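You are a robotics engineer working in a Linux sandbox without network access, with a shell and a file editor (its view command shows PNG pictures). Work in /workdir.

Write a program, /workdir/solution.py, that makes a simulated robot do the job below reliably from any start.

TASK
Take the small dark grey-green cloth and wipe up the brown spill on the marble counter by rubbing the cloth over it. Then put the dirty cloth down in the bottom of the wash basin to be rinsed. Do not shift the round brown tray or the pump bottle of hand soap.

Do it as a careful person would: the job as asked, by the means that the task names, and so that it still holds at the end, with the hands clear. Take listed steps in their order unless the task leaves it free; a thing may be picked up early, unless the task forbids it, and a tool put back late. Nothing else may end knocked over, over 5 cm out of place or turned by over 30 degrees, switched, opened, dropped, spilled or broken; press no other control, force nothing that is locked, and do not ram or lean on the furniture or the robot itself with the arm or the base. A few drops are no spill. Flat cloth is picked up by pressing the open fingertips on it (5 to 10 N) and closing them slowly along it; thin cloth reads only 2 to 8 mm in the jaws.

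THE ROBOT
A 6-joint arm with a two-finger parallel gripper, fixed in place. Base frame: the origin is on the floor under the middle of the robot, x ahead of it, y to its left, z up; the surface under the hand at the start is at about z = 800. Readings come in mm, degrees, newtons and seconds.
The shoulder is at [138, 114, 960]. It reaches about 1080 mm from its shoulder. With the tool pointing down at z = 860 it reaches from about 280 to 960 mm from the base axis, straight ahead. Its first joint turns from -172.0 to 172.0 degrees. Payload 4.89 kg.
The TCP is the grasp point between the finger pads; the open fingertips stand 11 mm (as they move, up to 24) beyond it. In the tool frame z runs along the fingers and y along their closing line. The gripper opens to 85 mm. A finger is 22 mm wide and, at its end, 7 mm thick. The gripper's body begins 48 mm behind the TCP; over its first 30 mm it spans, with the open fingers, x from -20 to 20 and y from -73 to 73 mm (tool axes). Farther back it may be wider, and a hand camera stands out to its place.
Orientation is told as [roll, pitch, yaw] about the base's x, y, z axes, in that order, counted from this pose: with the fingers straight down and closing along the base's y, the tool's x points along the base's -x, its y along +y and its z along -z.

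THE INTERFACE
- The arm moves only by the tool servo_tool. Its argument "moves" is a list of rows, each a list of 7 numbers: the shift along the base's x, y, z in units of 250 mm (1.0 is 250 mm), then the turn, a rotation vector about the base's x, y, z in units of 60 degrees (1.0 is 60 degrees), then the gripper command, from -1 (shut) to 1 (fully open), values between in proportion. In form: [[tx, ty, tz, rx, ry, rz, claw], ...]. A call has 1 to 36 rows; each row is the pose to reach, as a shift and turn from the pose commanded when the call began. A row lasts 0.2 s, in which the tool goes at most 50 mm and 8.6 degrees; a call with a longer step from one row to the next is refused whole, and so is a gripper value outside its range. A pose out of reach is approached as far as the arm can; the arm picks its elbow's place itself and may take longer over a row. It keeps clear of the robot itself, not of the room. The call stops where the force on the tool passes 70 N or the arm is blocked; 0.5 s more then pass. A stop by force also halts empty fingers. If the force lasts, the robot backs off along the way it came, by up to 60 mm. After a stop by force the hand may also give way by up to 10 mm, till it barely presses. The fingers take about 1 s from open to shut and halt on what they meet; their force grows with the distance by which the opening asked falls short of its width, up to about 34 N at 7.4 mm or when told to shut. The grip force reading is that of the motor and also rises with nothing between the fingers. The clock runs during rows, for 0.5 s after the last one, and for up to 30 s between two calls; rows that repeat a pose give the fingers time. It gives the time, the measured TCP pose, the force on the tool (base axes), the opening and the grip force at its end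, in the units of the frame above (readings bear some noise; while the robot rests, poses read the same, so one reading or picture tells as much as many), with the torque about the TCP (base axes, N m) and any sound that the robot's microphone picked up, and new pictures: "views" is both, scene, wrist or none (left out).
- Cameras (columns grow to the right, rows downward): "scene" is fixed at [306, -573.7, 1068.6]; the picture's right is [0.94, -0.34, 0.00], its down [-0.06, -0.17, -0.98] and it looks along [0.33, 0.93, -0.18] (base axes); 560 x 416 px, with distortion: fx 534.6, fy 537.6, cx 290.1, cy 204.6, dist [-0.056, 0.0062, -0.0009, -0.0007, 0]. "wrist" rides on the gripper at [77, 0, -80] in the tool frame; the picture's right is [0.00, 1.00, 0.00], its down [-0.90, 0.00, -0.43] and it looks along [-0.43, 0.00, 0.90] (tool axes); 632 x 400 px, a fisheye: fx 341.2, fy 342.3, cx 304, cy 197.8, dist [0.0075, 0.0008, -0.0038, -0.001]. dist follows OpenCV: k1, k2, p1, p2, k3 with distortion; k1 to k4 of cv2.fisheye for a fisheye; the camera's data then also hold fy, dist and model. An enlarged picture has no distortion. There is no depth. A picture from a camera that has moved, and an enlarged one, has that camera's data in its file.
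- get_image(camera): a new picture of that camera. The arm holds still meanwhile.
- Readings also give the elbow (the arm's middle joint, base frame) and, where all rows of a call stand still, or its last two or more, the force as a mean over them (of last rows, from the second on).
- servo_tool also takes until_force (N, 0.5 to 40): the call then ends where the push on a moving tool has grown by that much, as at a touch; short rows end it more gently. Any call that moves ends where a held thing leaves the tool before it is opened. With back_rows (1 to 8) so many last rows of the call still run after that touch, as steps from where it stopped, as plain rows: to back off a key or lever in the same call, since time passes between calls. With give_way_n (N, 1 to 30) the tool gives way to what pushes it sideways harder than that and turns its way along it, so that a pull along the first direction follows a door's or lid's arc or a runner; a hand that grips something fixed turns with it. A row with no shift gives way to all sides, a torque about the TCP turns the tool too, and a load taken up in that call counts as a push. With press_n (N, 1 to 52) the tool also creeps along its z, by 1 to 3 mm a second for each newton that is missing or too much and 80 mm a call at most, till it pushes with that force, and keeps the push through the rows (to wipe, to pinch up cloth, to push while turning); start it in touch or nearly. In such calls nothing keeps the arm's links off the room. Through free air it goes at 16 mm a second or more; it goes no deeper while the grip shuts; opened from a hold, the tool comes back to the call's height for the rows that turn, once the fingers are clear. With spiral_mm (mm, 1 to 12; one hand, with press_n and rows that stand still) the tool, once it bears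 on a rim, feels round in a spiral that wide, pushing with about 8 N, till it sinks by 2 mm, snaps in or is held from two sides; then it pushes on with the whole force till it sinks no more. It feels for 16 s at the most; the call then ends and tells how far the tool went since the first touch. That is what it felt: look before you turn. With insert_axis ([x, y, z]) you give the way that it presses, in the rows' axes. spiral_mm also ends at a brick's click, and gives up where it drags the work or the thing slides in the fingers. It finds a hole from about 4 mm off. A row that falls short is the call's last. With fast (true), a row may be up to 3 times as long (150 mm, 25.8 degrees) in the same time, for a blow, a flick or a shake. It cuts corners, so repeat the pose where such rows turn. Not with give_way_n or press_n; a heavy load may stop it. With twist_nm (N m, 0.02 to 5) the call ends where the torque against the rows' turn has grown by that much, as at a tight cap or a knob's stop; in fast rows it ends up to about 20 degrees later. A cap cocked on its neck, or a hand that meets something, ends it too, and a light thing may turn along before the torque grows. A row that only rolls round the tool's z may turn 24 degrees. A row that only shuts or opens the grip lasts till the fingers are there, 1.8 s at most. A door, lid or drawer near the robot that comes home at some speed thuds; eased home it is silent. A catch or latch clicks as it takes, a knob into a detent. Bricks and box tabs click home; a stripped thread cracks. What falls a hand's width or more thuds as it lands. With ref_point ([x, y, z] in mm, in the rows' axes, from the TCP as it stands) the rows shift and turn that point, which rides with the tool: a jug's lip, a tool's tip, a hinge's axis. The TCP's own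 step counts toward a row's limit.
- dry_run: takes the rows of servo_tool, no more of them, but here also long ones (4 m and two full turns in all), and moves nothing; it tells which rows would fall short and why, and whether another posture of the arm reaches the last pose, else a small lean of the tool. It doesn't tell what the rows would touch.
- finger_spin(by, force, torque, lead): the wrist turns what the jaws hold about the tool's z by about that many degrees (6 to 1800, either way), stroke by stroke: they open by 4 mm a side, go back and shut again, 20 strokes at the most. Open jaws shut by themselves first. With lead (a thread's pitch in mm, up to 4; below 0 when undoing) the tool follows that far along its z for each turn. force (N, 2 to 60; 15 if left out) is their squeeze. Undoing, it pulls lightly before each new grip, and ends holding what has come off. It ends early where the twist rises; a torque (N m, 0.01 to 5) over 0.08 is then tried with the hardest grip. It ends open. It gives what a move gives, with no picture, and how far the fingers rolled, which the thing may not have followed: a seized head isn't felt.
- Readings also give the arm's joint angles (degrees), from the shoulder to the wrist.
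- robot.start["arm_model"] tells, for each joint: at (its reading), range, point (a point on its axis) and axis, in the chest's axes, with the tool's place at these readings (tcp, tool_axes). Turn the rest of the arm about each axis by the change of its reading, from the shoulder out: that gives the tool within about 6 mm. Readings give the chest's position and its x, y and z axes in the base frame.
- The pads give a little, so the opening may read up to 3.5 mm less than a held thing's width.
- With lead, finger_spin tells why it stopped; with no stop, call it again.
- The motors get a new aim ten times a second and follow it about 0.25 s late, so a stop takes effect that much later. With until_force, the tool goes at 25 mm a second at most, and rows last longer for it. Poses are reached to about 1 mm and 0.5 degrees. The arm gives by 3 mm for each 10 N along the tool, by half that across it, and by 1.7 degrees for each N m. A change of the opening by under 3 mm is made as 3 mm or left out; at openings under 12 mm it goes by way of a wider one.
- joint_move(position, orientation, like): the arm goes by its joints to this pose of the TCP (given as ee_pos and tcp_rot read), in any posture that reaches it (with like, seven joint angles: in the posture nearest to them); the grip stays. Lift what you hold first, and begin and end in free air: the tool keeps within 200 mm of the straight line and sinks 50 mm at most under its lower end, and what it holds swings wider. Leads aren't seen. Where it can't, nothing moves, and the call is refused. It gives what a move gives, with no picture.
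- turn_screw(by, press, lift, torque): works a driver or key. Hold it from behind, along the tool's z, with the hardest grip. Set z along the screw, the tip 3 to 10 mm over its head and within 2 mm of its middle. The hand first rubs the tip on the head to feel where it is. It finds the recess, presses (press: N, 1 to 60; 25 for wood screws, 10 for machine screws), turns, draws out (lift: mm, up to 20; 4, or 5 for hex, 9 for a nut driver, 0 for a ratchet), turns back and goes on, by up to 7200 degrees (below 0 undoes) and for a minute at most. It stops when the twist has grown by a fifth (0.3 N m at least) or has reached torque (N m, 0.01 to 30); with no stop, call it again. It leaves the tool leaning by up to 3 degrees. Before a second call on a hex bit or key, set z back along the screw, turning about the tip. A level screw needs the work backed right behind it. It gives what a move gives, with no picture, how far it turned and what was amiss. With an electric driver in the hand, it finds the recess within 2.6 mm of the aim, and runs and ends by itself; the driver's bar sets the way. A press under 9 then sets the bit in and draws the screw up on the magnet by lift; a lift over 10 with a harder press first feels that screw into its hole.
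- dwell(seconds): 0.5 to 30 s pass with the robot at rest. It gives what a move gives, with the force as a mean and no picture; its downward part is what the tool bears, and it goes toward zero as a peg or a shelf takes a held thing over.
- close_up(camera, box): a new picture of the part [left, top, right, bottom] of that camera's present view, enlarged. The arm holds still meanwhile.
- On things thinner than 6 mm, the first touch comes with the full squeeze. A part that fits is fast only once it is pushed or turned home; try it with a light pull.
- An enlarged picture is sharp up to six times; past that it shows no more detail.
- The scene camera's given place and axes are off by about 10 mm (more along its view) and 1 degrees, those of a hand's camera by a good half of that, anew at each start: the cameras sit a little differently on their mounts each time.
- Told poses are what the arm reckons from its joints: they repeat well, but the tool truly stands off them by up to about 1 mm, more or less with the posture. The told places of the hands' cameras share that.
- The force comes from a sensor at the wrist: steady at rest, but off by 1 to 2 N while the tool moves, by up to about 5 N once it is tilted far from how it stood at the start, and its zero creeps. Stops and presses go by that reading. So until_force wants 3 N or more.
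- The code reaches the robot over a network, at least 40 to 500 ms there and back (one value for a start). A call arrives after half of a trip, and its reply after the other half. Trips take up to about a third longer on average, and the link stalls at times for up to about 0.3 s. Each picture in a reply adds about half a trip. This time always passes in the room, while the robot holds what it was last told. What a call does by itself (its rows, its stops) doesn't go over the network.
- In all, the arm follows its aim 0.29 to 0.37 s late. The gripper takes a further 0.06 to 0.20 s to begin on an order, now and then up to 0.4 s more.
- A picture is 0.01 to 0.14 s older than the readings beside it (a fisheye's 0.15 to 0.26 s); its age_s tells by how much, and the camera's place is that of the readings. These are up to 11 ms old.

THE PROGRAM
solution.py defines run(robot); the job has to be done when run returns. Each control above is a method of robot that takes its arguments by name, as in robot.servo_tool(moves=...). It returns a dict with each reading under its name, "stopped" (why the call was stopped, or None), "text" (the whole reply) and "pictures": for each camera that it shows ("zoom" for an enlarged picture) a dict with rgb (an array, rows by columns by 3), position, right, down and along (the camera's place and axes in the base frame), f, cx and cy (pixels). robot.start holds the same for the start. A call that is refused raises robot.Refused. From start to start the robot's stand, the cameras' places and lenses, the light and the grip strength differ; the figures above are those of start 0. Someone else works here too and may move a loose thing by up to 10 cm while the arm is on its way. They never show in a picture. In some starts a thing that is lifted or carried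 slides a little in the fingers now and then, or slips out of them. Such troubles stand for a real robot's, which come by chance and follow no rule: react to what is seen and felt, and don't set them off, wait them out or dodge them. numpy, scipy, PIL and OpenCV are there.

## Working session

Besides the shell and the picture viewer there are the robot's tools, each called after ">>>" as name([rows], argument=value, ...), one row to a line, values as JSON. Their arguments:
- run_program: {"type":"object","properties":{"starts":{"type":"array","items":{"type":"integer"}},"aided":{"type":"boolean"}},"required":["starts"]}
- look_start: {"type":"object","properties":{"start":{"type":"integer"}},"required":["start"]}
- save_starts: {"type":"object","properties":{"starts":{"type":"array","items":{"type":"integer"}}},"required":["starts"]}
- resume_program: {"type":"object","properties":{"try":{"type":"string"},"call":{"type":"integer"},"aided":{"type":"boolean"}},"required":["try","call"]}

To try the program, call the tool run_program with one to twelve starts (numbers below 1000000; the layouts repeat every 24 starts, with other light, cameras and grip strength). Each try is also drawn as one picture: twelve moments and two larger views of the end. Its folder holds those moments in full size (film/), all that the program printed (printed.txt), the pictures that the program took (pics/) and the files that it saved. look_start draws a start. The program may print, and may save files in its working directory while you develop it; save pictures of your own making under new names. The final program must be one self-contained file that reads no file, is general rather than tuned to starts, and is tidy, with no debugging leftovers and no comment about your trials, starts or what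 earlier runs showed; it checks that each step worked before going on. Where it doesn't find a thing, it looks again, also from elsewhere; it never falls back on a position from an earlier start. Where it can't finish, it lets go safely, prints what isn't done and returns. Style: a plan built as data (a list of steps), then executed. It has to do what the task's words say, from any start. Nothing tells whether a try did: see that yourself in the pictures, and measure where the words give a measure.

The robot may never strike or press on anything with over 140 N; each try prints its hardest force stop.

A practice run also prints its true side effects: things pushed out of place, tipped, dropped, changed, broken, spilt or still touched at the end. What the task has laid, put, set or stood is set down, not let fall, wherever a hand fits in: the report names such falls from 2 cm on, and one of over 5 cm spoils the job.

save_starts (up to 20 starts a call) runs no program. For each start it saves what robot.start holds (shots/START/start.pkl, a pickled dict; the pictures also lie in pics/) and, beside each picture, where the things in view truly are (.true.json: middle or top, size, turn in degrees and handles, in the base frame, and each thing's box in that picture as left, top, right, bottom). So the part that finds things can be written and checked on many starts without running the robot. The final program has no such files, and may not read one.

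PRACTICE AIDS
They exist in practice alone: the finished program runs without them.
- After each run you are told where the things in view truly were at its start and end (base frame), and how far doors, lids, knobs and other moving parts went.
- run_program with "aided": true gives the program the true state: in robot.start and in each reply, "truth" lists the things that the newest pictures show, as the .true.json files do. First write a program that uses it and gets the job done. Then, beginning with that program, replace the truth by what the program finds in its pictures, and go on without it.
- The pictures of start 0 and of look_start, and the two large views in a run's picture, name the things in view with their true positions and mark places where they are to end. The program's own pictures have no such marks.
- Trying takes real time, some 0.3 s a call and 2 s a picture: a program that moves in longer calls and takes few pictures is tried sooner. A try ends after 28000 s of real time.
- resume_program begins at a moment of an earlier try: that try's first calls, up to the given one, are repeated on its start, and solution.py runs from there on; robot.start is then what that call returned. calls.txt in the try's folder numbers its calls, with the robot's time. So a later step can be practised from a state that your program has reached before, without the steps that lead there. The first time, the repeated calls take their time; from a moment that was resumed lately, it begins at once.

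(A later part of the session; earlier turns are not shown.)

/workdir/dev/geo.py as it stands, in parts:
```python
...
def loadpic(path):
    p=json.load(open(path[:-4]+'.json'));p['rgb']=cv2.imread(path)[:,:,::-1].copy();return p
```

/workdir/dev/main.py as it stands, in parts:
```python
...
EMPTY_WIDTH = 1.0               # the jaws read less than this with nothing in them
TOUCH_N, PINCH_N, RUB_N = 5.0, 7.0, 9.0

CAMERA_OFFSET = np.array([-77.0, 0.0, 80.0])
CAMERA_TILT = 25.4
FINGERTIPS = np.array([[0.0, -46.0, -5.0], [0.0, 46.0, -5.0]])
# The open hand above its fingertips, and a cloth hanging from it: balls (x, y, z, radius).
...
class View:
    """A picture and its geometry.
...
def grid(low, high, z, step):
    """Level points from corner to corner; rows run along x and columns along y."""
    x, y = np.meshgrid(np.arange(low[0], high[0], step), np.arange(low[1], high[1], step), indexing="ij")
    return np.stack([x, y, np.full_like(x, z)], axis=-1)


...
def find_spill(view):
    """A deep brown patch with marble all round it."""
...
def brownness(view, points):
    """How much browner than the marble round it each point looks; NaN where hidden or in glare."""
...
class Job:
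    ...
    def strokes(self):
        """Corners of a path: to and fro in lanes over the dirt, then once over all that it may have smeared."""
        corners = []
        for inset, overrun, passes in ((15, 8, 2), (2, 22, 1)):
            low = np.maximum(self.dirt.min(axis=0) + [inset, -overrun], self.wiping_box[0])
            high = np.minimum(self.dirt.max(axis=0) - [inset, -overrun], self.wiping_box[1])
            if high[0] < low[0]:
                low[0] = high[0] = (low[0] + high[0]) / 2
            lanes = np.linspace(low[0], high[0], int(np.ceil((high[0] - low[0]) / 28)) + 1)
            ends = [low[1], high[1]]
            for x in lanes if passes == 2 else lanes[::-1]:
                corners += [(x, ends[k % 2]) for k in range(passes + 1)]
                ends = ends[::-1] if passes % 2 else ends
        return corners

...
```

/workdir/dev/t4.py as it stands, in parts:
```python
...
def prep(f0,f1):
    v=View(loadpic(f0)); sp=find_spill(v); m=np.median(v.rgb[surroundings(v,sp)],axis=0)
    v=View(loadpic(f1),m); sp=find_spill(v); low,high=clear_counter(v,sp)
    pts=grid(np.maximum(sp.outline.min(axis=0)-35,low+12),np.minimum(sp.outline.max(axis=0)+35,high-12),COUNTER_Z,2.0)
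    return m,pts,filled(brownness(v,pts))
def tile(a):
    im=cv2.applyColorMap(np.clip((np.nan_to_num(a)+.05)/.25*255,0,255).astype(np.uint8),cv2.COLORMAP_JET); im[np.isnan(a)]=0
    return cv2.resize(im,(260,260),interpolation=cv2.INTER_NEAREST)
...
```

>>> run_program(starts=[30,37], aided=true)

```text
start 30: the program ran to its end; ended at 194 s after 77 calls; force stops 0; side effects: none; picture: runs/014_start30/film.png
truly, at the start (base frame, mm): cleaning cloth middle [820.0, 491.0, 814.0], its own corners [[770.0, 548.0, 816.0], [773.0, 556.0, 821.0], [853.0, 552.0, 806.0], [854.0, 541.0, 805.0]], 18% lying open; wash basin top [820.0, 124.0, 648.0], turned -90.0 degrees
truly, at the end (base frame, mm): cleaning cloth middle [831.0, 116.0, 663.0], its own corners [[782.0, 152.0, 653.0], [793.0, 166.0, 650.0], [860.0, 137.0, 643.0], [852.0, 138.0, 643.0]], 13% lying open; tap lever middle [951.0, 302.0, 931.0], turned to -0.0 degrees (shut 0.0, open 25.0); tap temperature swivel middle [962.0, 328.0, 923.0], turned to 14.0 degrees (shut -40.0, open 40.0); pop-up waste middle [882.0, 116.0, 646.0], slid to -0.0 (shut 0.0, open 11.0); round tray middle [880.0, 495.0, 812.0], turned -90.0 degrees; pump collar middle [915.0, 521.0, 883.0], turned -68.0 degrees; soap pump middle [914.0, 522.0, 980.0], slid to -0.0 (shut 0.0, open 12.0); rust remover trigger middle [583.0, -249.0, 1025.0], turned to -0.0 degrees (shut 0.0, open 20.0); hand soap bottle middle [915.0, 521.0, 871.0], turned -68.0 degrees
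truly, parts that move: rust remover trigger turns from 0 (shut) to 20 (open) degrees: -0 at the start, -0 to -0 on the way, -0 at the end; tap lever turns from 0 (shut) to 25 (open) degrees: -0 at the start, -0 to -0 on the way, -0 at the end; tap temperature swivel turns from -40 (shut) to 40 (open) degrees: 14 at the start, 14 to 14 on the way, 14 at the end; soap pump slides from 0 (shut) to 12 (open) mm: -0 at the start, -0 to -0 on the way, -0 at the end; left towel ring turns from 0 (shut) to 90 (open) degrees: 0 at the start, 0 to 0 on the way, 0 at the end; pop-up waste slides from 0 (shut) to 11 (open) mm: -0 at the start, -0 to -0 on the way, -0 at the end
wipe up the spill: not done yet
wipe up the spill: not done yet
wipe up the spill: not done yet
Done.

start 37: the program ran to its end; ended at 192 s after 77 calls; force stops 0; side effects: none; picture: runs/014_start37/film.png
truly, at the start (base frame, mm): cleaning cloth middle [770.0, 491.0, 814.0], its own corners [[720.0, 548.0, 816.0], [723.0, 556.0, 821.0], [803.0, 552.0, 806.0], [804.0, 541.0, 805.0]], 18% lying open; wash basin top [770.0, 123.0, 648.0], turned -90.0 degrees; left towel ring middle [404.0, 444.0, 657.0], turned to 0.0 degrees (shut 0.0, open 90.0)
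truly, at the end (base frame, mm): cleaning cloth middle [774.0, 108.0, 666.0], its own corners [[725.0, 147.0, 658.0], [734.0, 155.0, 653.0], [806.0, 117.0, 643.0], [796.0, 125.0, 643.0]], 12% lying open; wash basin top [770.0, 123.0, 648.0], turned -90.0 degrees; tap lever middle [901.0, 302.0, 931.0], turned to -0.0 degrees (shut 0.0, open 25.0); pop-up waste middle [832.0, 116.0, 646.0], slid to -0.0 (shut 0.0, open 11.0); round tray middle [830.0, 495.0, 812.0], turned -90.0 degrees; rust remover trigger middle [533.0, -249.0, 1025.0], turned to -0.0 degrees (shut 0.0, open 20.0); pump collar middle [865.0, 520.0, 883.0], turned -68.0 degrees; soap pump middle [864.0, 522.0, 980.0], slid to -0.0 (shut 0.0, open 12.0); hand soap bottle middle [865.0, 520.0, 871.0], turned -68.0 degrees
truly, parts that move: left towel ring turns from 0 (shut) to 90 (open) degrees: 0 at the start, 0 to 0 on the way, 0 at the end; rust remover trigger turns from 0 (shut) to 20 (open) degrees: -0 at the start, -0 to -0 on the way, -0 at the end; tap lever turns from 0 (shut) to 25 (open) degrees: -0 at the start, -0 to -0 on the way, -0 at the end; soap pump slides from 0 (shut) to 12 (open) mm: -0 at the start, -0 to -0 on the way, -0 at the end; tap temperature swivel turns from -40 (shut) to 40 (open) degrees: 14 at the start, 14 to 14 on the way, 14 at the end; pop-up waste slides from 0 (shut) to 11 (open) mm: -0 at the start, -0 to -0 on the way, -0 at the end
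wipe up the spill: not done yet
wipe up the spill: not done yet
wipe up the spill: not done yet
Done.
```

```bash
cd /workdir && cp dev/good_v1.py solution.py && cat > dev/t8.py <<'E'
import sys;sys.path.insert(0,'dev')
from geo import loadpic
from main import *
from t4 import prep,tile
import glob
rows=[]
for d in sorted(glob.glob(f'runs/{sys.argv[1]}_start*/pics/')):
    fs=sorted(glob.glob(d+'*wrist.png'))
    m,pts,pat=prep(fs[1],fs[3]); V=[View(loadpic(f),m) for f in fs]
    sp=find_spill(V[3]); inside=np.array([[cv2.pointPolygonTest(sp.outline,(float(p[0]),float(p[1])),False)>0 for p in r] for r in pts])
    I=[v for v in V[6:] if abs(v.origin[2]-1010)<8 and abs(v.origin[1]-sp.centre[1]+150)<8]
    B=[brownness(v,pts) for v in I]; print(len(I),[round(float(np.nanmean(b[inside])-np.nanmean(b[~inside])),4) for b in B])
    rows.append(np.hstack([tile((b-B[-1])*4) for b in B[:-1]]))
cv2.imwrite('dev/a.png',np.vstack(rows))
E
python3 dev/t8.py 014; grep "press_n': 9" runs/014_start37/log.txt | cut -c1-170 | sed -n '1p;3p;12p'
```

```text
4 [0.0189, 0.0042, 0.0044, 0.0047]
4 [0.0168, 0.0033, 0.0036, 0.0019]
28 servo {'press_n': 9.0} n=36 t=46.6 [537.4, 419.3, 836.1] [0.3, -0.5, 0.0] F=[0.2, 1.8, 8.8] w=16.0 [([537.0, 422.0, 817.0], 850.0, 0.1)] 
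30 servo {'press_n': 9.0} n=30 t=61.2 [503.5, 403.7, 835.7] [0.4, -0.4, 0.0] F=[-0.4, 1.9, 8.8] w=16.0 [([503.0, 406.0, 816.0], 850.0, 0.1)] 
63 servo {'press_n': 9.0} n=30 t=167.6 [503.0, 403.9, 837.4] [0.6, -0.1, 0.2] F=[-0.8, 2.7, 9.8] w=16.0 [([502.0, 405.0, 817.0], 852.0, 0.09)] 
```

View /workdir/dev/a.png

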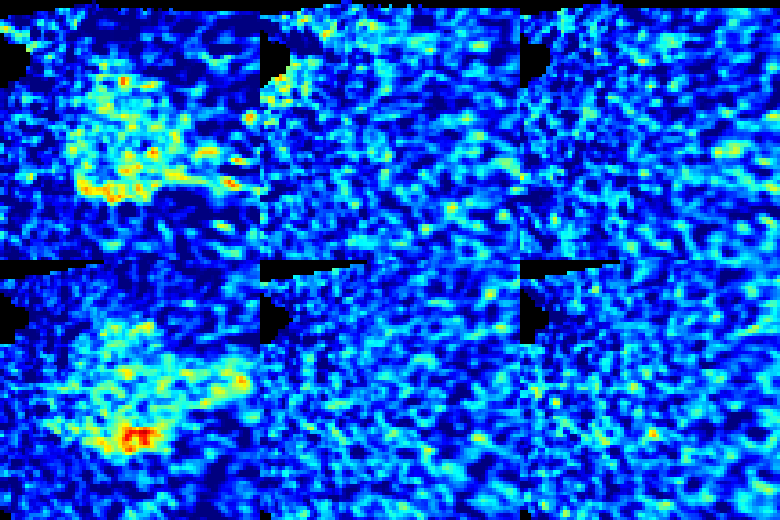

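```bash
cd /workdir && cat > dev/t9.py <<'E'
import sys;sys.path.insert(0,'dev')
from geo import loadpic
from main import *
from t4 import prep,tile
import glob
rows=[]
for d in sorted(glob.glob(f'runs/{sys.argv[1]}_start*/pics/')):
    fs=sorted(glob.glob(d+'*wrist.png'))
    m,pts,pat=prep(fs[1],fs[3]); V=[View(loadpic(f),m) for f in fs]
    sp=find_spill(V[3]); pts=grid(sp.centre-[75,125,0],sp.centre+[100,125,0],800,2.)
    I=[v for v in V[6:] if abs(v.origin[2]-1080)<8 and abs(v.origin[0]-sp.centre[0]+22)<8]
    B=[brownness(v,pts) for v in I]; b0=brownness(V[3],pts)
    t=lambda a:cv2.resize(tile(a),(330,230))
    rows.append(np.hstack([t(b0),t(B[1]),t((B[1]-b0)*2),t((B[0]-B[-1])*4),t((B[1]-B[-1])*4)]))
cv2.imwrite('dev/a.png',np.vstack(rows))
E
python3 dev/t9.py 014
```

```text
(no output)
```

View /workdir/dev/a.png

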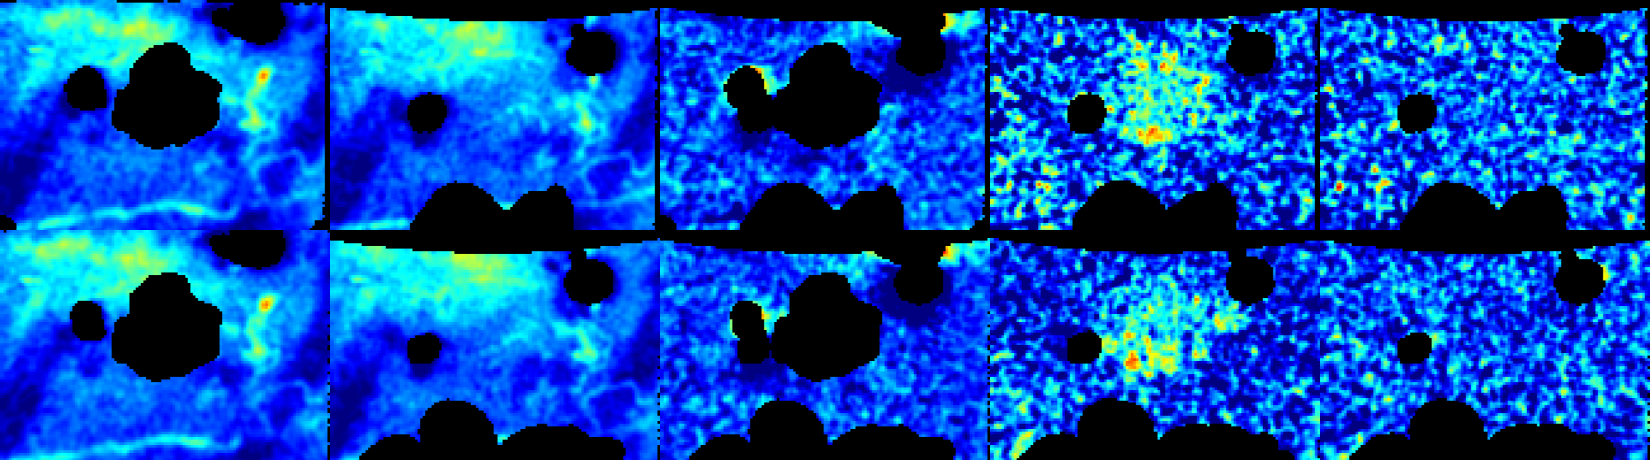

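```bash
cd /workdir && python3 - <<'E'
s=open('dev/main.py').read()
def rep(a,b):
    global s
    assert s.count(a)==1,(s.count(a),a)
    s=s.replace(a,b)
rep('''TOUCH_N, PINCH_N, RUB_N = 5.0, 7.0, 9.0
''','''TOUCH_N, PINCH_N, RUB_N = 5.0, 7.0, 9.0
# Sweeps over the dirt: (inset of the outer lanes, overrun at their ends, passes in each lane).
SCRUB, MOP = (15, 8, 2), (2, 22, 1)
SWEEPS = (SCRUB, MOP, SCRUB, MOP)
''')
rep('''        """Corners of a path: to and fro in lanes over the dirt, then once over all that it may have smeared."""
''','''        """Corners of a path that scrubs the dirt in lanes and mops wider, over what it may have smeared."""
''')
rep("in ((15, 8, 2), (2, 22, 1)):","in SWEEPS:")
open('dev/main.py','w').write(s)
E
cp dev/main.py solution.py && python3 -c "import solution" && awk 'length>120' solution.py; grep -n "#" solution.py | grep -v -- "-----"
```

```text
17:CLOTH_Z = COUNTER_Z + 20        # top of a cloth that lies on the counter or the tray
19:CARRY_Z = COUNTER_Z + 120       # a hanging cloth just clears the tray
23:EMPTY_WIDTH = 1.0               # the jaws read less than this with nothing in them
25:# Sweeps over the dirt: (inset of the outer lanes, overrun at their ends, passes in each lane).
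32:# The open hand above its fingertips, and a cloth hanging from it: balls (x, y, z, radius).
312:    mask = ~despeckled(~despeckled(mask, 2), 10)     # bridge dark folds and stains
342:    tint += 0.2 * np.log(light / usual)     # shade alone makes the marble browner
356:        self.limits = np.full(2, np.inf)    # in x and y: beyond the counter there may be a mirror or glass
507:SIDES = (50, 0, 25, -30, 75)    # the directions from which a thing is looked at, in this order
517:        self.views = deque(maxlen=4)    # the latest first
551:    # -- survey
605:    # -- picking up the cloth
674:    # -- wiping
712:    # -- putting the cloth down
```

>>> run_program(starts=[1200,2317,3414,45611,5800,6993,70818,8147,91204,123459,500021,777790])

```text
start 1200: the program ran to its end; ended at 110 s after 47 calls; force stops 0; side effects: none; picture: runs/015_start1200/film.png
truly, at the start (base frame, mm): cleaning cloth middle [820.0, 491.0, 814.0], its own corners [[770.0, 548.0, 816.0], [773.0, 556.0, 821.0], [853.0, 552.0, 806.0], [854.0, 541.0, 805.0]], 18% lying open; wash basin top [820.0, 123.0, 648.0], turned -90.0 degrees; rust remover trigger middle [583.0, -249.0, 1025.0], turned to -0.0 degrees (shut 0.0, open 20.0); rust remover middle [575.0, -285.0, 935.0], turned -102.0 degrees; surface cleaner middle [600.0, -420.0, 935.0], turned -108.0 degrees; sponge middle [720.0, -330.0, 816.0]; nail brush middle [850.0, -340.0, 817.0], turned -75.0 degrees; glass cleaner middle [600.0, -560.0, 935.0], turned -122.0 degrees
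truly, at the end (base frame, mm): cleaning cloth middle [823.0, 112.0, 667.0], its own corners [[773.0, 150.0, 658.0], [779.0, 157.0, 654.0], [858.0, 128.0, 643.0], [852.0, 125.0, 643.0]], 11% lying open; wash basin top [820.0, 123.0, 648.0], turned -90.0 degrees; tap lever middle [951.0, 302.0, 931.0], turned to -0.0 degrees (shut 0.0, open 25.0); pop-up waste middle [882.0, 116.0, 646.0], slid to -0.0 (shut 0.0, open 11.0); round tray middle [880.0, 495.0, 812.0], turned -90.0 degrees; soap pump middle [914.0, 522.0, 980.0], slid to -0.0 (shut 0.0, open 12.0); pump collar middle [915.0, 520.0, 883.0], turned -68.0 degrees; rust remover trigger middle [583.0, -249.0, 1025.0], turned to -0.0 degrees (shut 0.0, open 20.0); hand soap bottle middle [915.0, 520.0, 871.0], turned -68.0 degrees
truly, parts that move: rust remover trigger turns from 0 (shut) to 20 (open) degrees: -0 at the start, -0 to -0 on the way, -0 at the end; tap lever turns from 0 (shut) to 25 (open) degrees: -0 at the start, -0 to -0 on the way, -0 at the end; soap pump slides from 0 (shut) to 12 (open) mm: -0 at the start, -0 to -0 on the way, -0 at the end; left towel ring turns from 0 (shut) to 90 (open) degrees: 0 at the start, 0 to 0 on the way, 0 at the end; tap temperature swivel turns from -40 (shut) to 40 (open) degrees: 14 at the start, 14 to 14 on the way, 14 at the end; pop-up waste slides from 0 (shut) to 11 (open) mm: -0 at the start, -0 to -0 on the way, -0 at the end
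Done.

start 2317: the program ran to its end; ended at 117 s after 47 calls; force stops 0; side effects: none; picture: runs/015_start2317/film.png
truly, at the start (base frame, mm): cleaning cloth middle [770.0, 491.0, 814.0], its own corners [[720.0, 548.0, 816.0], [723.0, 556.0, 821.0], [803.0, 552.0, 806.0], [804.0, 541.0, 805.0]], 18% lying open; wash basin top [770.0, 123.0, 648.0], turned -90.0 degrees; tap lever middle [901.0, 302.0, 931.0], turned to -0.0 degrees (shut 0.0, open 25.0); soap pump middle [864.0, 522.0, 980.0], slid to -0.0 (shut 0.0, open 12.0); pump collar middle [865.0, 520.0, 883.0], turned -68.0 degrees
truly, at the end (base frame, mm): cleaning cloth middle [779.0, 111.0, 662.0], its own corners [[727.0, 147.0, 653.0], [738.0, 164.0, 652.0], [804.0, 148.0, 644.0], [795.0, 135.0, 643.0]], 14% lying open; wash basin top [770.0, 123.0, 648.0], turned -90.0 degrees; tap lever middle [901.0, 302.0, 931.0], turned to -0.0 degrees (shut 0.0, open 25.0); pop-up waste middle [832.0, 116.0, 646.0], slid to -0.0 (shut 0.0, open 11.0); round tray middle [831.0, 495.0, 812.0], turned -90.0 degrees; pump collar middle [865.0, 520.0, 883.0], turned -68.0 degrees; soap pump middle [864.0, 522.0, 980.0], slid to -0.0 (shut 0.0, open 12.0); rust remover trigger middle [533.0, -249.0, 1025.0], turned to -0.0 degrees (shut 0.0, open 20.0); hand soap bottle middle [865.0, 520.0, 871.0], turned -68.0 degrees
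truly, parts that move: tap lever turns from 0 (shut) to 25 (open) degrees: -0 at the start, -0 to -0 on the way, -0 at the end; soap pump slides from 0 (shut) to 12 (open) mm: -0 at the start, -0 to -0 on the way, -0 at the end; rust remover trigger turns from 0 (shut) to 20 (open) degrees: -0 at the start, -0 to -0 on the way, -0 at the end; left towel ring turns from 0 (shut) to 90 (open) degrees: 0 at the start, 0 to 0 on the way, 0 at the end; tap temperature swivel turns from -40 (shut) to 40 (open) degrees: 14 at the start, 14 to 14 on the way, 14 at the end; pop-up waste slides from 0 (shut) to 11 (open) mm: -0 at the start, -0 to -0 on the way, -0 at the end
Done.

start 3414: the program ran to its end; ended at 109 s after 47 calls; force stops 0; side effects: none; picture: runs/015_start3414/film.png
truly, at the start (base frame, mm): cleaning cloth middle [820.0, 491.0, 814.0], its own corners [[770.0, 548.0, 816.0], [773.0, 556.0, 821.0], [853.0, 552.0, 806.0], [854.0, 541.0, 805.0]], 18% lying open; wash basin top [820.0, 124.0, 648.0], turned -90.0 degrees; rust remover trigger middle [583.0, -249.0, 1025.0], turned to -0.0 degrees (shut 0.0, open 20.0); rust remover middle [575.0, -285.0, 935.0], turned -102.0 degrees; surface cleaner trigger middle [611.0, -385.0, 1025.0], turned to -0.0 degrees (shut 0.0, open 20.0); surface cleaner middle [600.0, -420.0, 935.0], turned -108.0 degrees; sponge middle [720.0, -330.0, 816.0]
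truly, at the end (base frame, mm): cleaning cloth middle [828.0, 109.0, 663.0], its own corners [[776.0, 147.0, 657.0], [785.0, 158.0, 652.0], [852.0, 129.0, 643.0], [845.0, 126.0, 643.0]], 14% lying open; wash basin top [820.0, 124.0, 648.0], turned -90.0 degrees; tap lever middle [951.0, 302.0, 931.0], turned to -0.0 degrees (shut 0.0, open 25.0); pop-up waste middle [882.0, 116.0, 646.0], slid to -0.0 (shut 0.0, open 11.0); round tray middle [880.0, 495.0, 812.0], turned -90.0 degrees; pump collar middle [915.0, 521.0, 883.0], turned -68.0 degrees; rust remover trigger middle [583.0, -249.0, 1025.0], turned to -0.0 degrees (shut 0.0, open 20.0); soap pump middle [914.0, 522.0, 980.0], slid to -0.0 (shut 0.0, open 12.0); hand soap bottle middle [915.0, 521.0, 871.0], turned -68.0 degrees
truly, parts that move: rust remover trigger turns from 0 (shut) to 20 (open) degrees: -0 at the start, -0 to -0 on the way, -0 at the end; surface cleaner trigger turns from 0 (shut) to 20 (open) degrees: -0 at the start, -0 to -0 on the way, -0 at the end; tap lever turns from 0 (shut) to 25 (open) degrees: -0 at the start, -0 to -0 on the way, -0 at the end; soap pump slides from 0 (shut) to 12 (open) mm: -0 at the start, -0 to -0 on the way, -0 at the end; left towel ring turns from 0 (shut) to 90 (open) degrees: 0 at the start, 0 to 0 on the way, 0 at the end; tap temperature swivel turns from -40 (shut) to 40 (open) degrees: 14 at the start, 14 to 14 on the way, 14 at the end; pop-up waste slides from 0 (shut) to 11 (open) mm: -0 at the start, -0 to -0 on the way, -0 at the end
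Done.

start 45611: the program ran to its end; ended at 107 s after 47 calls; force stops 0; side effects: none; picture: runs/015_start45611/film.png
truly, at the start (base frame, mm): cleaning cloth middle [770.0, 491.0, 814.0], its own corners [[720.0, 548.0, 816.0], [723.0, 556.0, 821.0], [803.0, 552.0, 806.0], [804.0, 541.0, 805.0]], 18% lying open; wash basin top [770.0, 124.0, 648.0], turned -90.0 degrees; rust remover trigger middle [533.0, -249.0, 1025.0], turned to -0.0 degrees (shut 0.0, open 20.0); rust remover middle [525.0, -285.0, 935.0], turned -102.0 degrees; surface cleaner trigger middle [561.0, -385.0, 1025.0], turned to -0.0 degrees (shut 0.0, open 20.0); sponge middle [670.0, -330.0, 816.0]; surface cleaner middle [550.0, -420.0, 935.0], turned -108.0 degrees
truly, at the end (base frame, mm): cleaning cloth middle [773.0, 106.0, 664.0], its own corners [[722.0, 142.0, 655.0], [733.0, 156.0, 652.0], [806.0, 129.0, 644.0], [799.0, 125.0, 643.0]], 14% lying open; wash basin top [770.0, 124.0, 648.0], turned -90.0 degrees; tap lever middle [901.0, 302.0, 931.0], turned to -0.0 degrees (shut 0.0, open 25.0); tap temperature swivel middle [912.0, 328.0, 923.0], turned to 14.0 degrees (shut -40.0, open 40.0); pop-up waste middle [832.0, 116.0, 646.0], slid to -0.0 (shut 0.0, open 11.0); round tray middle [830.0, 495.0, 812.0], turned -90.0 degrees; rust remover trigger middle [533.0, -249.0, 1025.0], turned to -0.0 degrees (shut 0.0, open 20.0); pump collar middle [865.0, 521.0, 883.0], turned -68.0 degrees; soap pump middle [864.0, 522.0, 980.0], slid to -0.0 (shut 0.0, open 12.0); hand soap bottle middle [865.0, 521.0, 871.0], turned -68.0 degrees
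truly, parts that move: rust remover trigger turns from 0 (shut) to 20 (open) degrees: -0 at the start, -0 to -0 on the way, -0 at the end; surface cleaner trigger turns from 0 (shut) to 20 (open) degrees: -0 at the start, -0 to -0 on the way, -0 at the end; tap lever turns from 0 (shut) to 25 (open) degrees: -0 at the start, -0 to -0 on the way, -0 at the end; tap temperature swivel turns from -40 (shut) to 40 (open) degrees: 14 at the start, 14 to 14 on the way, 14 at the end; soap pump slides from 0 (shut) to 12 (open) mm: -0 at the start, -0 to -0 on the way, -0 at the end; left towel ring turns from 0 (shut) to 90 (open) degrees: 0 at the start, 0 to 0 on the way, 0 at the end; pop-up waste slides from 0 (shut) to 11 (open) mm: -0 at the start, -0 to -0 on the way, -0 at the end
Done.

start 5800: the program ran to its end; ended at 111 s after 47 calls; force stops 0; side effects: none; picture: runs/015_start5800/film.png
truly, at the start (base frame, mm): cleaning cloth middle [770.0, 491.0, 814.0], its own corners [[720.0, 548.0, 816.0], [723.0, 556.0, 821.0], [803.0, 552.0, 806.0], [804.0, 541.0, 805.0]], 18% lying open; shower door middle [-25.0, 867.0, 984.0], turned to 0.0 degrees (shut 0.0, open 90.0)
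truly, at the end (base frame, mm): cleaning cloth middle [777.0, 114.0, 665.0], its own corners [[724.0, 148.0, 656.0], [735.0, 160.0, 651.0], [803.0, 129.0, 643.0], [794.0, 127.0, 643.0]], 12% lying open; wash basin top [770.0, 123.0, 648.0], turned -90.0 degrees; tap lever middle [901.0, 302.0, 931.0], turned to -0.0 degrees (shut 0.0, open 25.0); pop-up waste middle [832.0, 116.0, 646.0], slid to -0.0 (shut 0.0, open 11.0); round tray middle [831.0, 495.0, 812.0], turned -90.0 degrees; pump collar middle [865.0, 520.0, 883.0], turned -68.0 degrees; hand soap bottle middle [865.0, 520.0, 871.0], turned -68.0 degrees
truly, parts that move: shower door turns from 0 (shut) to 90 (open) degrees: 0 at the start, 0 to 0 on the way, 0 at the end; rust remover trigger turns from 0 (shut) to 20 (open) degrees: -0 at the start, -0 to -0 on the way, -0 at the end; tap lever turns from 0 (shut) to 25 (open) degrees: -0 at the start, -0 to -0 on the way, -0 at the end; soap pump slides from 0 (shut) to 12 (open) mm: -0 at the start, -0 to -0 on the way, -0 at the end; left towel ring turns from 0 (shut) to 90 (open) degrees: 0 at the start, 0 to 0 on the way, 0 at the end; tap temperature swivel turns from -40 (shut) to 40 (open) degrees: 14 at the start, 14 to 14 on the way, 14 at the end; pop-up waste slides from 0 (shut) to 11 (open) mm: -0 at the start, -0 to -0 on the way, -0 at the end
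Done.

start 6993: the program ran to its end; ended at 112 s after 48 calls; force stops 0; side effects: none; picture: runs/015_start6993/film.png
truly, at the start (base frame, mm): cleaning cloth middle [820.0, 491.0, 814.0], its own corners [[770.0, 548.0, 816.0], [773.0, 556.0, 821.0], [853.0, 552.0, 806.0], [854.0, 541.0, 805.0]], 18% lying open; left towel ring middle [454.0, 444.0, 657.0], turned to 0.0 degrees (shut 0.0, open 90.0)
truly, at the end (base frame, mm): cleaning cloth middle [819.0, 115.0, 665.0], its own corners [[774.0, 159.0, 665.0], [781.0, 169.0, 663.0], [840.0, 148.0, 644.0], [842.0, 137.0, 644.0]], 12% lying open; wash basin top [820.0, 123.0, 648.0], turned -90.0 degrees; tap lever middle [951.0, 302.0, 931.0], turned to -0.0 degrees (shut 0.0, open 25.0); tap temperature swivel middle [962.0, 328.0, 923.0], turned to 14.0 degrees (shut -40.0, open 40.0); pop-up waste middle [882.0, 116.0, 646.0], slid to -0.0 (shut 0.0, open 11.0); round tray middle [881.0, 495.0, 812.0], turned -90.0 degrees; soap pump middle [914.0, 522.0, 980.0], slid to -0.0 (shut 0.0, open 12.0); pump collar middle [915.0, 520.0, 883.0], turned -68.0 degrees; rust remover trigger middle [583.0, -249.0, 1025.0], turned to -0.0 degrees (shut 0.0, open 20.0); hand soap bottle middle [915.0, 520.0, 871.0], turned -68.0 degrees
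truly, parts that move: left towel ring turns from 0 (shut) to 90 (open) degrees: 0 at the start, 0 to 0 on the way, 0 at the end; rust remover trigger turns from 0 (shut) to 20 (open) degrees: -0 at the start, -0 to -0 on the way, -0 at the end; tap lever turns from 0 (shut) to 25 (open) degrees: -0 at the start, -0 to -0 on the way, -0 at the end; tap temperature swivel turns from -40 (shut) to 40 (open) degrees: 14 at the start, 14 to 14 on the way, 14 at the end; soap pump slides from 0 (shut) to 12 (open) mm: -0 at the start, -0 to -0 on the way, -0 at the end; pop-up waste slides from 0 (shut) to 11 (open) mm: -0 at the start, -0 to -0 on the way, -0 at the end
Done.

start 70818: the program ran to its end; ended at 126 s after 47 calls; force stops 0; side effects: none; picture: runs/015_start70818/film.png
truly, at the start (base frame, mm): cleaning cloth middle [770.0, 491.0, 814.0], its own corners [[720.0, 548.0, 816.0], [723.0, 556.0, 821.0], [803.0, 552.0, 806.0], [804.0, 541.0, 805.0]], 18% lying open; wash basin top [770.0, 124.0, 648.0], turned -90.0 degrees; tap lever middle [901.0, 302.0, 931.0], turned to -0.0 degrees (shut 0.0, open 25.0)
truly, at the end (base frame, mm): cleaning cloth middle [781.0, 105.0, 662.0], its own corners [[734.0, 150.0, 672.0], [742.0, 164.0, 653.0], [805.0, 124.0, 643.0], [798.0, 126.0, 645.0]], 15% lying open; wash basin top [770.0, 124.0, 648.0], turned -90.0 degrees; tap lever middle [901.0, 302.0, 931.0], turned to -0.0 degrees (shut 0.0, open 25.0); pop-up waste middle [832.0, 116.0, 646.0], slid to -0.0 (shut 0.0, open 11.0); round tray middle [830.0, 495.0, 812.0], turned -90.0 degrees; pump collar middle [865.0, 521.0, 883.0], turned -68.0 degrees; soap pump middle [864.0, 522.0, 980.0], slid to -0.0 (shut 0.0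, open 12.0); hand soap bottle middle [865.0, 521.0, 871.0], turned -68.0 degrees
truly, parts that move: tap lever turns from 0 (shut) to 25 (open) degrees: -0 at the start, -0 to -0 on the way, -0 at the end; rust remover trigger turns from 0 (shut) to 20 (open) degrees: -0 at the start, -0 to -0 on the way, -0 at the end; soap pump slides from 0 (shut) to 12 (open) mm: -0 at the start, -0 to -0 on the way, -0 at the end; left towel ring turns from 0 (shut) to 90 (open) degrees: 0 at the start, 0 to 0 on the way, 0 at the end; tap temperature swivel turns from -40 (shut) to 40 (open) degrees: 14 at the start, 14 to 14 on the way, 14 at the end; pop-up waste slides from 0 (shut) to 11 (open) mm: -0 at the start, -0 to -0 on the way, -0 at the end
Done.

start 8147: the program ran to its end; ended at 128 s after 47 calls; force stops 0; side effects: none; picture: runs/015_start8147/film.png
truly, at the start (base frame, mm): cleaning cloth middle [770.0, 491.0, 814.0], its own corners [[720.0, 548.0, 816.0], [723.0, 556.0, 821.0], [803.0, 552.0, 806.0], [804.0, 541.0, 805.0]], 18% lying open; wash basin top [770.0, 123.0, 648.0], turned -90.0 degrees; shower door middle [-25.0, 867.0, 984.0], turned to 0.0 degrees (shut 0.0, open 90.0); left towel ring middle [404.0, 444.0, 657.0], turned to 0.0 degrees (shut 0.0, open 90.0)
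truly, at the end (base frame, mm): cleaning cloth middle [773.0, 112.0, 664.0], its own corners [[720.0, 146.0, 657.0], [731.0, 160.0, 652.0], [798.0, 133.0, 643.0], [787.0, 134.0, 644.0]], 13% lying open; wash basin top [770.0, 123.0, 648.0], turned -90.0 degrees; tap lever middle [901.0, 302.0, 931.0], turned to -0.0 degrees (shut 0.0, open 25.0); pop-up waste middle [832.0, 116.0, 646.0], slid to -0.0 (shut 0.0, open 11.0); round tray middle [830.0, 495.0, 812.0], turned -90.0 degrees; pump collar middle [865.0, 520.0, 883.0], turned -68.0 degrees; rust remover trigger middle [533.0, -249.0, 1025.0], turned to -0.0 degrees (shut 0.0, open 20.0); hand soap bottle middle [865.0, 520.0, 871.0], turned -68.0 degrees
truly, parts that move: shower door turns from 0 (shut) to 90 (open) degrees: 0 at the start, 0 to 0 on the way, 0 at the end; left towel ring turns from 0 (shut) to 90 (open) degrees: 0 at the start, 0 to 0 on the way, 0 at the end; rust remover trigger turns from 0 (shut) to 20 (open) degrees: -0 at the start, -0 to -0 on the way, -0 at the end; tap lever turns from 0 (shut) to 25 (open) degrees: -0 at the start, -0 to -0 on the way, -0 at the end; soap pump slides from 0 (shut) to 12 (open) mm: -0 at the start, -0 to -0 on the way, -0 at the end; tap temperature swivel turns from -40 (shut) to 40 (open) degrees: 14 at the start, 14 to 14 on the way, 14 at the end; pop-up waste slides from 0 (shut) to 11 (open) mm: -0 at the start, -0 to -0 on the way, -0 at the end
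Done.

start 91204: the program ran to its end; ended at 114 s after 47 calls; force stops 0; side effects: none; picture: runs/015_start91204/film.png
truly, at the start (base frame, mm): cleaning cloth middle [770.0, 441.0, 814.0], its own corners [[720.0, 498.0, 816.0], [723.0, 506.0, 821.0], [803.0, 502.0, 806.0], [804.0, 491.0, 805.0]], 18% lying open; wash basin top [770.0, 74.0, 648.0], turned -90.0 degrees; rust remover trigger middle [533.0, -299.0, 1025.0], turned to -0.0 degrees (shut 0.0, open 20.0); rust remover middle [525.0, -335.0, 935.0], turned -102.0 degrees
truly, at the end (base frame, mm): cleaning cloth middle [779.0, 65.0, 662.0], its own corners [[732.0, 108.0, 665.0], [739.0, 117.0, 656.0], [807.0, 90.0, 643.0], [805.0, 88.0, 643.0]], 14% lying open; wash basin top [770.0, 74.0, 648.0], turned -90.0 degrees; tap lever middle [901.0, 252.0, 931.0], turned to -0.0 degrees (shut 0.0, open 25.0); pop-up waste middle [832.0, 66.0, 646.0], slid to -0.0 (shut 0.0, open 11.0); round tray middle [830.0, 445.0, 812.0], turned -90.0 degrees; pump collar middle [865.0, 471.0, 883.0], turned -68.0 degrees; soap pump middle [864.0, 472.0, 980.0], slid to -0.0 (shut 0.0, open 12.0); hand soap bottle middle [865.0, 471.0, 871.0], turned -68.0 degrees; rust remover trigger middle [533.0, -299.0, 1025.0], turned to -0.0 degrees (shut 0.0, open 20.0)
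truly, parts that move: rust remover trigger turns from 0 (shut) to 20 (open) degrees: -0 at the start, -0 to -0 on the way, -0 at the end; tap lever turns from 0 (shut) to 25 (open) degrees: -0 at the start, -0 to -0 on the way, -0 at the end; soap pump slides from 0 (shut) to 12 (open) mm: -0 at the start, -0 to -0 on the way, -0 at the end; left towel ring turns from 0 (shut) to 90 (open) degrees: 0 at the start, 0 to 0 on the way, 0 at the end; tap temperature swivel turns from -40 (shut) to 40 (open) degrees: 14 at the start, 14 to 14 on the way, 14 at the end; pop-up waste slides from 0 (shut) to 11 (open) mm: -0 at the start, -0 to -0 on the way, -0 at the end
Done.

start 123459: the program ran to its end; ended at 127 s after 47 calls; force stops 0; side effects: none; picture: runs/015_start123459/film.png
truly, at the start (base frame, mm): cleaning cloth middle [820.0, 491.0, 814.0], its own corners [[770.0, 548.0, 816.0], [773.0, 556.0, 821.0], [853.0, 552.0, 806.0], [854.0, 541.0, 805.0]], 18% lying open; wash basin top [820.0, 124.0, 648.0], turned -90.0 degrees; shower door middle [24.0, 867.0, 984.0], turned to 0.0 degrees (shut 0.0, open 90.0)
truly, at the end (base frame, mm): cleaning cloth middle [832.0, 115.0, 663.0], its own corners [[785.0, 159.0, 664.0], [792.0, 164.0, 656.0], [854.0, 141.0, 643.0], [853.0, 139.0, 643.0]], 13% lying open; wash basin top [820.0, 124.0, 648.0], turned -90.0 degrees; tap lever middle [951.0, 302.0, 931.0], turned to -0.0 degrees (shut 0.0, open 25.0); pop-up waste middle [882.0, 116.0, 646.0], slid to -0.0 (shut 0.0, open 11.0); round tray middle [880.0, 495.0, 812.0], turned -90.0 degrees; pump collar middle [915.0, 521.0, 883.0], turned -68.0 degrees; soap pump middle [914.0, 522.0, 980.0], slid to -0.0 (shut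 0.0, open 12.0); hand soap bottle middle [915.0, 521.0, 871.0], turned -68.0 degrees; rust remover trigger middle [583.0, -249.0, 1025.0], turned to -0.0 degrees (shut 0.0, open 20.0)
truly, parts that move: shower door turns from 0 (shut) to 90 (open) degrees: 0 at the start, 0 to 0 on the way, 0 at the end; rust remover trigger turns from 0 (shut) to 20 (open) degrees: -0 at the start, -0 to -0 on the way, -0 at the end; tap lever turns from 0 (shut) to 25 (open) degrees: -0 at the start, -0 to -0 on the way, -0 at the end; soap pump slides from 0 (shut) to 12 (open) mm: -0 at the start, -0 to -0 on the way, -0 at the end; left towel ring turns from 0 (shut) to 90 (open) degrees: 0 at the start, 0 to 0 on the way, 0 at the end; tap temperature swivel turns from -40 (shut) to 40 (open) degrees: 14 at the start, 14 to 14 on the way, 14 at the end; pop-up waste slides from 0 (shut) to 11 (open) mm: -0 at the start, -0 to -0 on the way, -0 at the end
Done.

start 500021: the program ran to its end; ended at 127 s after 47 calls; force stops 0; side effects: none; picture: runs/015_start500021/film.png
truly, at the start (base frame, mm): cleaning cloth middle [770.0, 491.0, 814.0], its own corners [[720.0, 548.0, 816.0], [723.0, 556.0, 821.0], [803.0, 552.0, 806.0], [804.0, 541.0, 805.0]], 18% lying open; shower door middle [-26.0, 867.0, 984.0], turned to 0.0 degrees (shut 0.0, open 90.0)
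truly, at the end (base frame, mm): cleaning cloth middle [777.0, 102.0, 663.0], its own corners [[722.0, 136.0, 672.0], [730.0, 150.0, 669.0], [800.0, 131.0, 643.0], [786.0, 137.0, 644.0]], 14% lying open; wash basin top [770.0, 124.0, 648.0], turned -90.0 degrees; tap lever middle [901.0, 302.0, 931.0], turned to -0.0 degrees (shut 0.0, open 25.0); tap temperature swivel middle [912.0, 328.0, 923.0], turned to 14.0 degrees (shut -40.0, open 40.0); pop-up waste middle [832.0, 116.0, 646.0], slid to -0.0 (shut 0.0, open 11.0); soap pump middle [864.0, 522.0, 980.0], slid to -0.0 (shut 0.0, open 12.0); round tray middle [830.0, 495.0, 812.0], turned -90.0 degrees; pump collar middle [865.0, 521.0, 883.0], turned -68.0 degrees; hand soap bottle middle [865.0, 521.0, 871.0], turned -68.0 degrees; rust remover trigger middle [533.0, -249.0, 1025.0], turned to -0.0 degrees (shut 0.0, open 20.0)
truly, parts that move: shower door turns from 0 (shut) to 90 (open) degrees: 0 at the start, 0 to 0 on the way, 0 at the end; rust remover trigger turns from 0 (shut) to 20 (open) degrees: -0 at the start, -0 to -0 on the way, -0 at the end; tap lever turns from 0 (shut) to 25 (open) degrees: -0 at the start, -0 to -0 on the way, -0 at the end; tap temperature swivel turns from -40 (shut) to 40 (open) degrees: 14 at the start, 14 to 14 on the way, 14 at the end; soap pump slides from 0 (shut) to 12 (open) mm: -0 at the start, -0 to -0 on the way, -0 at the end; left towel ring turns from 0 (shut) to 90 (open) degrees: 0 at the start, 0 to 0 on the way, 0 at the end; pop-up waste slides from 0 (shut) to 11 (open) mm: -0 at the start, -0 to -0 on the way, -0 at the end
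Done.

start 777790: the program ran to its end; ended at 114 s after 47 calls; force stops 0; side effects: none; picture: runs/015_start777790/film.png
truly, at the start (base frame, mm): cleaning cloth middle [770.0, 491.0, 814.0], its own corners [[720.0, 548.0, 816.0], [723.0, 556.0, 821.0], [803.0, 552.0, 806.0], [804.0, 541.0, 805.0]], 18% lying open; left towel ring middle [404.0, 444.0, 657.0], turned to 0.0 degrees (shut 0.0, open 90.0); soap pump middle [864.0, 522.0, 980.0], slid to -0.0 (shut 0.0, open 12.0); pump collar middle [865.0, 520.0, 883.0], turned -68.0 degrees; round tray middle [831.0, 495.0, 812.0], turned -90.0 degrees
truly, at the end (base frame, mm): cleaning cloth middle [778.0, 110.0, 663.0], its own corners [[732.0, 154.0, 660.0], [739.0, 161.0, 651.0], [807.0, 130.0, 643.0], [807.0, 128.0, 645.0]], 13% lying open; wash basin top [770.0, 123.0, 648.0], turned -90.0 degrees; tap lever middle [901.0, 302.0, 931.0], turned to -0.0 degrees (shut 0.0, open 25.0); tap temperature swivel middle [912.0, 328.0, 923.0], turned to 14.0 degrees (shut -40.0, open 40.0); pop-up waste middle [832.0, 116.0, 646.0], slid to -0.0 (shut 0.0, open 11.0); round tray middle [831.0, 495.0, 812.0], turned -90.0 degrees; pump collar middle [865.0, 520.0, 883.0], turned -68.0 degrees; soap pump middle [864.0, 522.0, 980.0], slid to -0.0 (shut 0.0, open 12.0); rust remover trigger middle [533.0, -249.0, 1025.0], turned to -0.0 degrees (shut 0.0, open 20.0); hand soap bottle middle [865.0, 520.0, 871.0], turned -68.0 degrees
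truly, parts that move: left towel ring turns from 0 (shut) to 90 (open) degrees: 0 at the start, 0 to 0 on the way, 0 at the end; soap pump slides from 0 (shut) to 12 (open) mm: -0 at the start, -0 to -0 on the way, -0 at the end; rust remover trigger turns from 0 (shut) to 20 (open) degrees: -0 at the start, -0 to -0 on the way, -0 at the end; tap lever turns from 0 (shut) to 25 (open) degrees: -0 at the start, -0 to -0 on the way, -0 at the end; tap temperature swivel turns from -40 (shut) to 40 (open) degrees: 14 at the start, 14 to 14 on the way, 14 at the end; pop-up waste slides from 0 (shut) to 11 (open) mm: -0 at the start, -0 to -0 on the way, -0 at the end
Done.
```

```bash
cd /workdir && cmp solution.py dev/main.py && cmp solution.py runs/015_start1200/solution.py && echo same && python3 dev/rev.py 015 | cut -c5-70
```

```text
same
start1200 10 seen 0.99  mean in -0.005 out -0.014 p99 0.021
start123459 10 seen 0.98  mean in -0.003 out -0.013 p99 0.022
start2317 10 seen 0.97  mean in -0.007 out -0.015 p99 0.023
start3414 10 seen 0.99  mean in -0.004 out -0.014 p99 0.026
start45611 10 seen 0.97  mean in -0.012 out -0.019 p99 0.025
start500021 10 seen 0.97  mean in -0.004 out -0.013 p99 0.023
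start5800 10 seen 1.00  mean in -0.007 out -0.015 p99 0.029
start6993 10 seen 0.97  mean in -0.009 out -0.016 p99 0.031
start70818 10 seen 0.99  mean in -0.003 out -0.012 p99 0.027
start777790 10 seen 0.97  mean in -0.005 out -0.013 p99 0.032
start8147 10 seen 0.99  mean in -0.003 out -0.013 p99 0.024
start91204 10 seen 0.99  mean in -0.005 out -0.013 p99 0.027
```

View /workdir/dev/a.png

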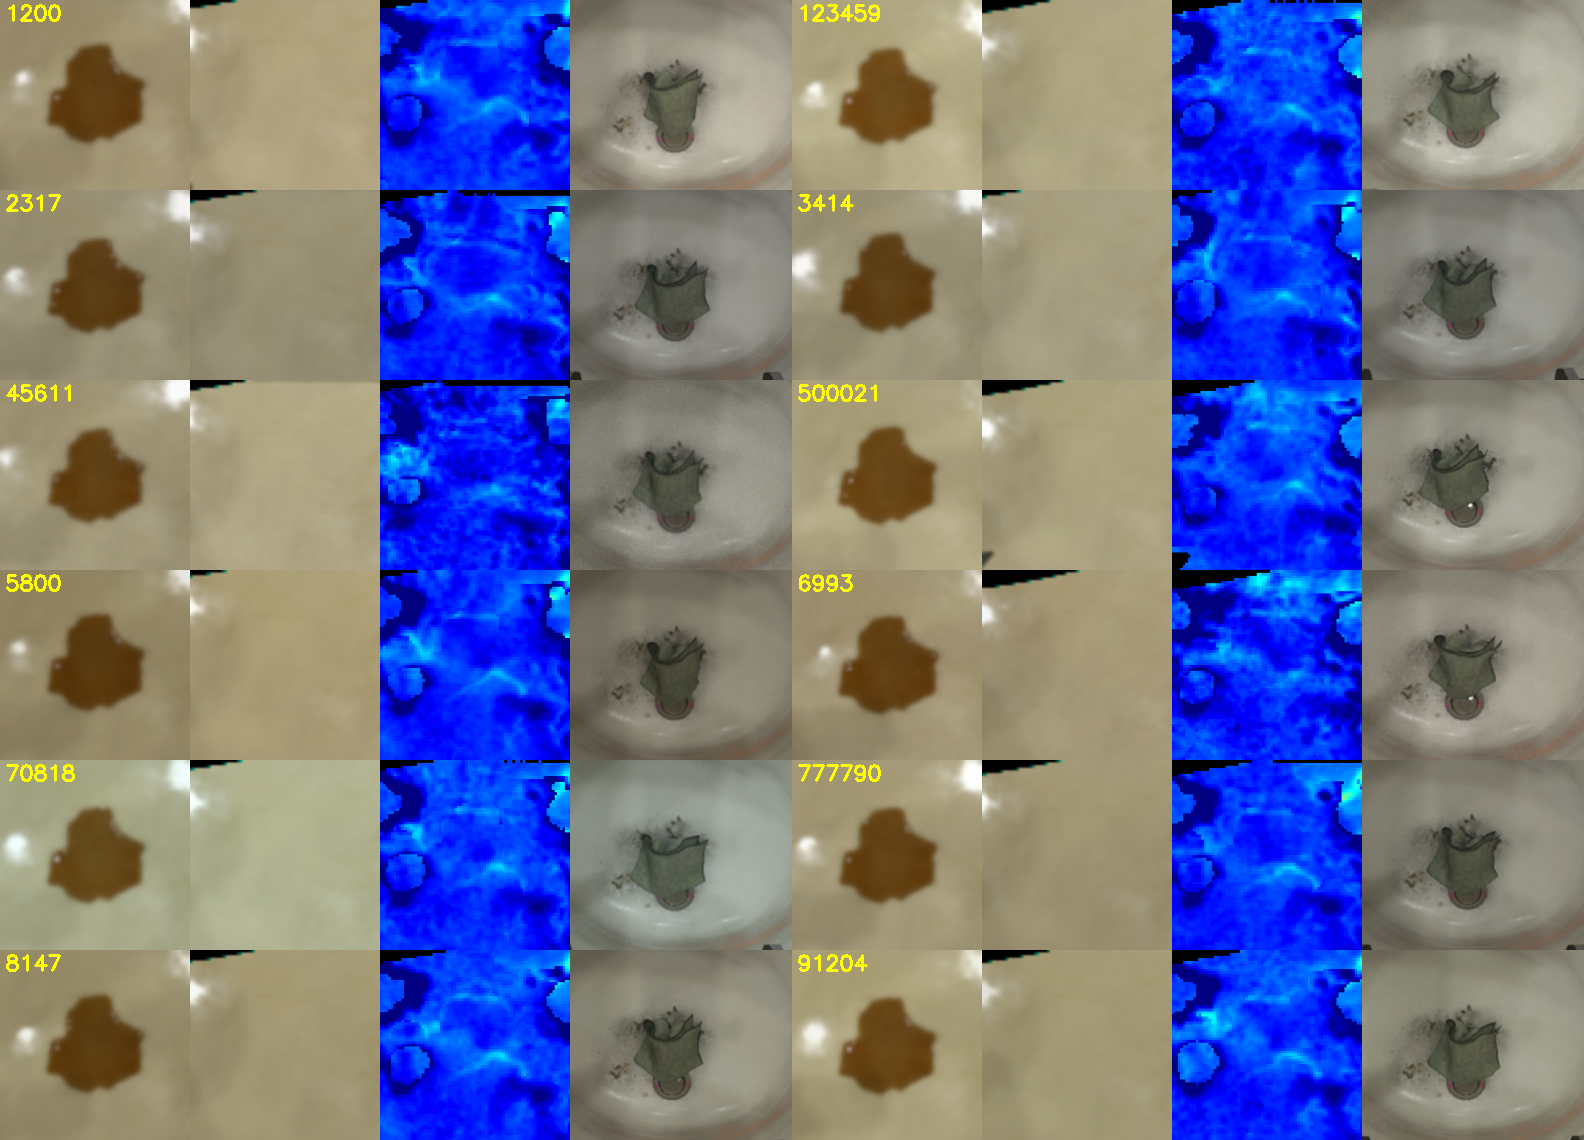

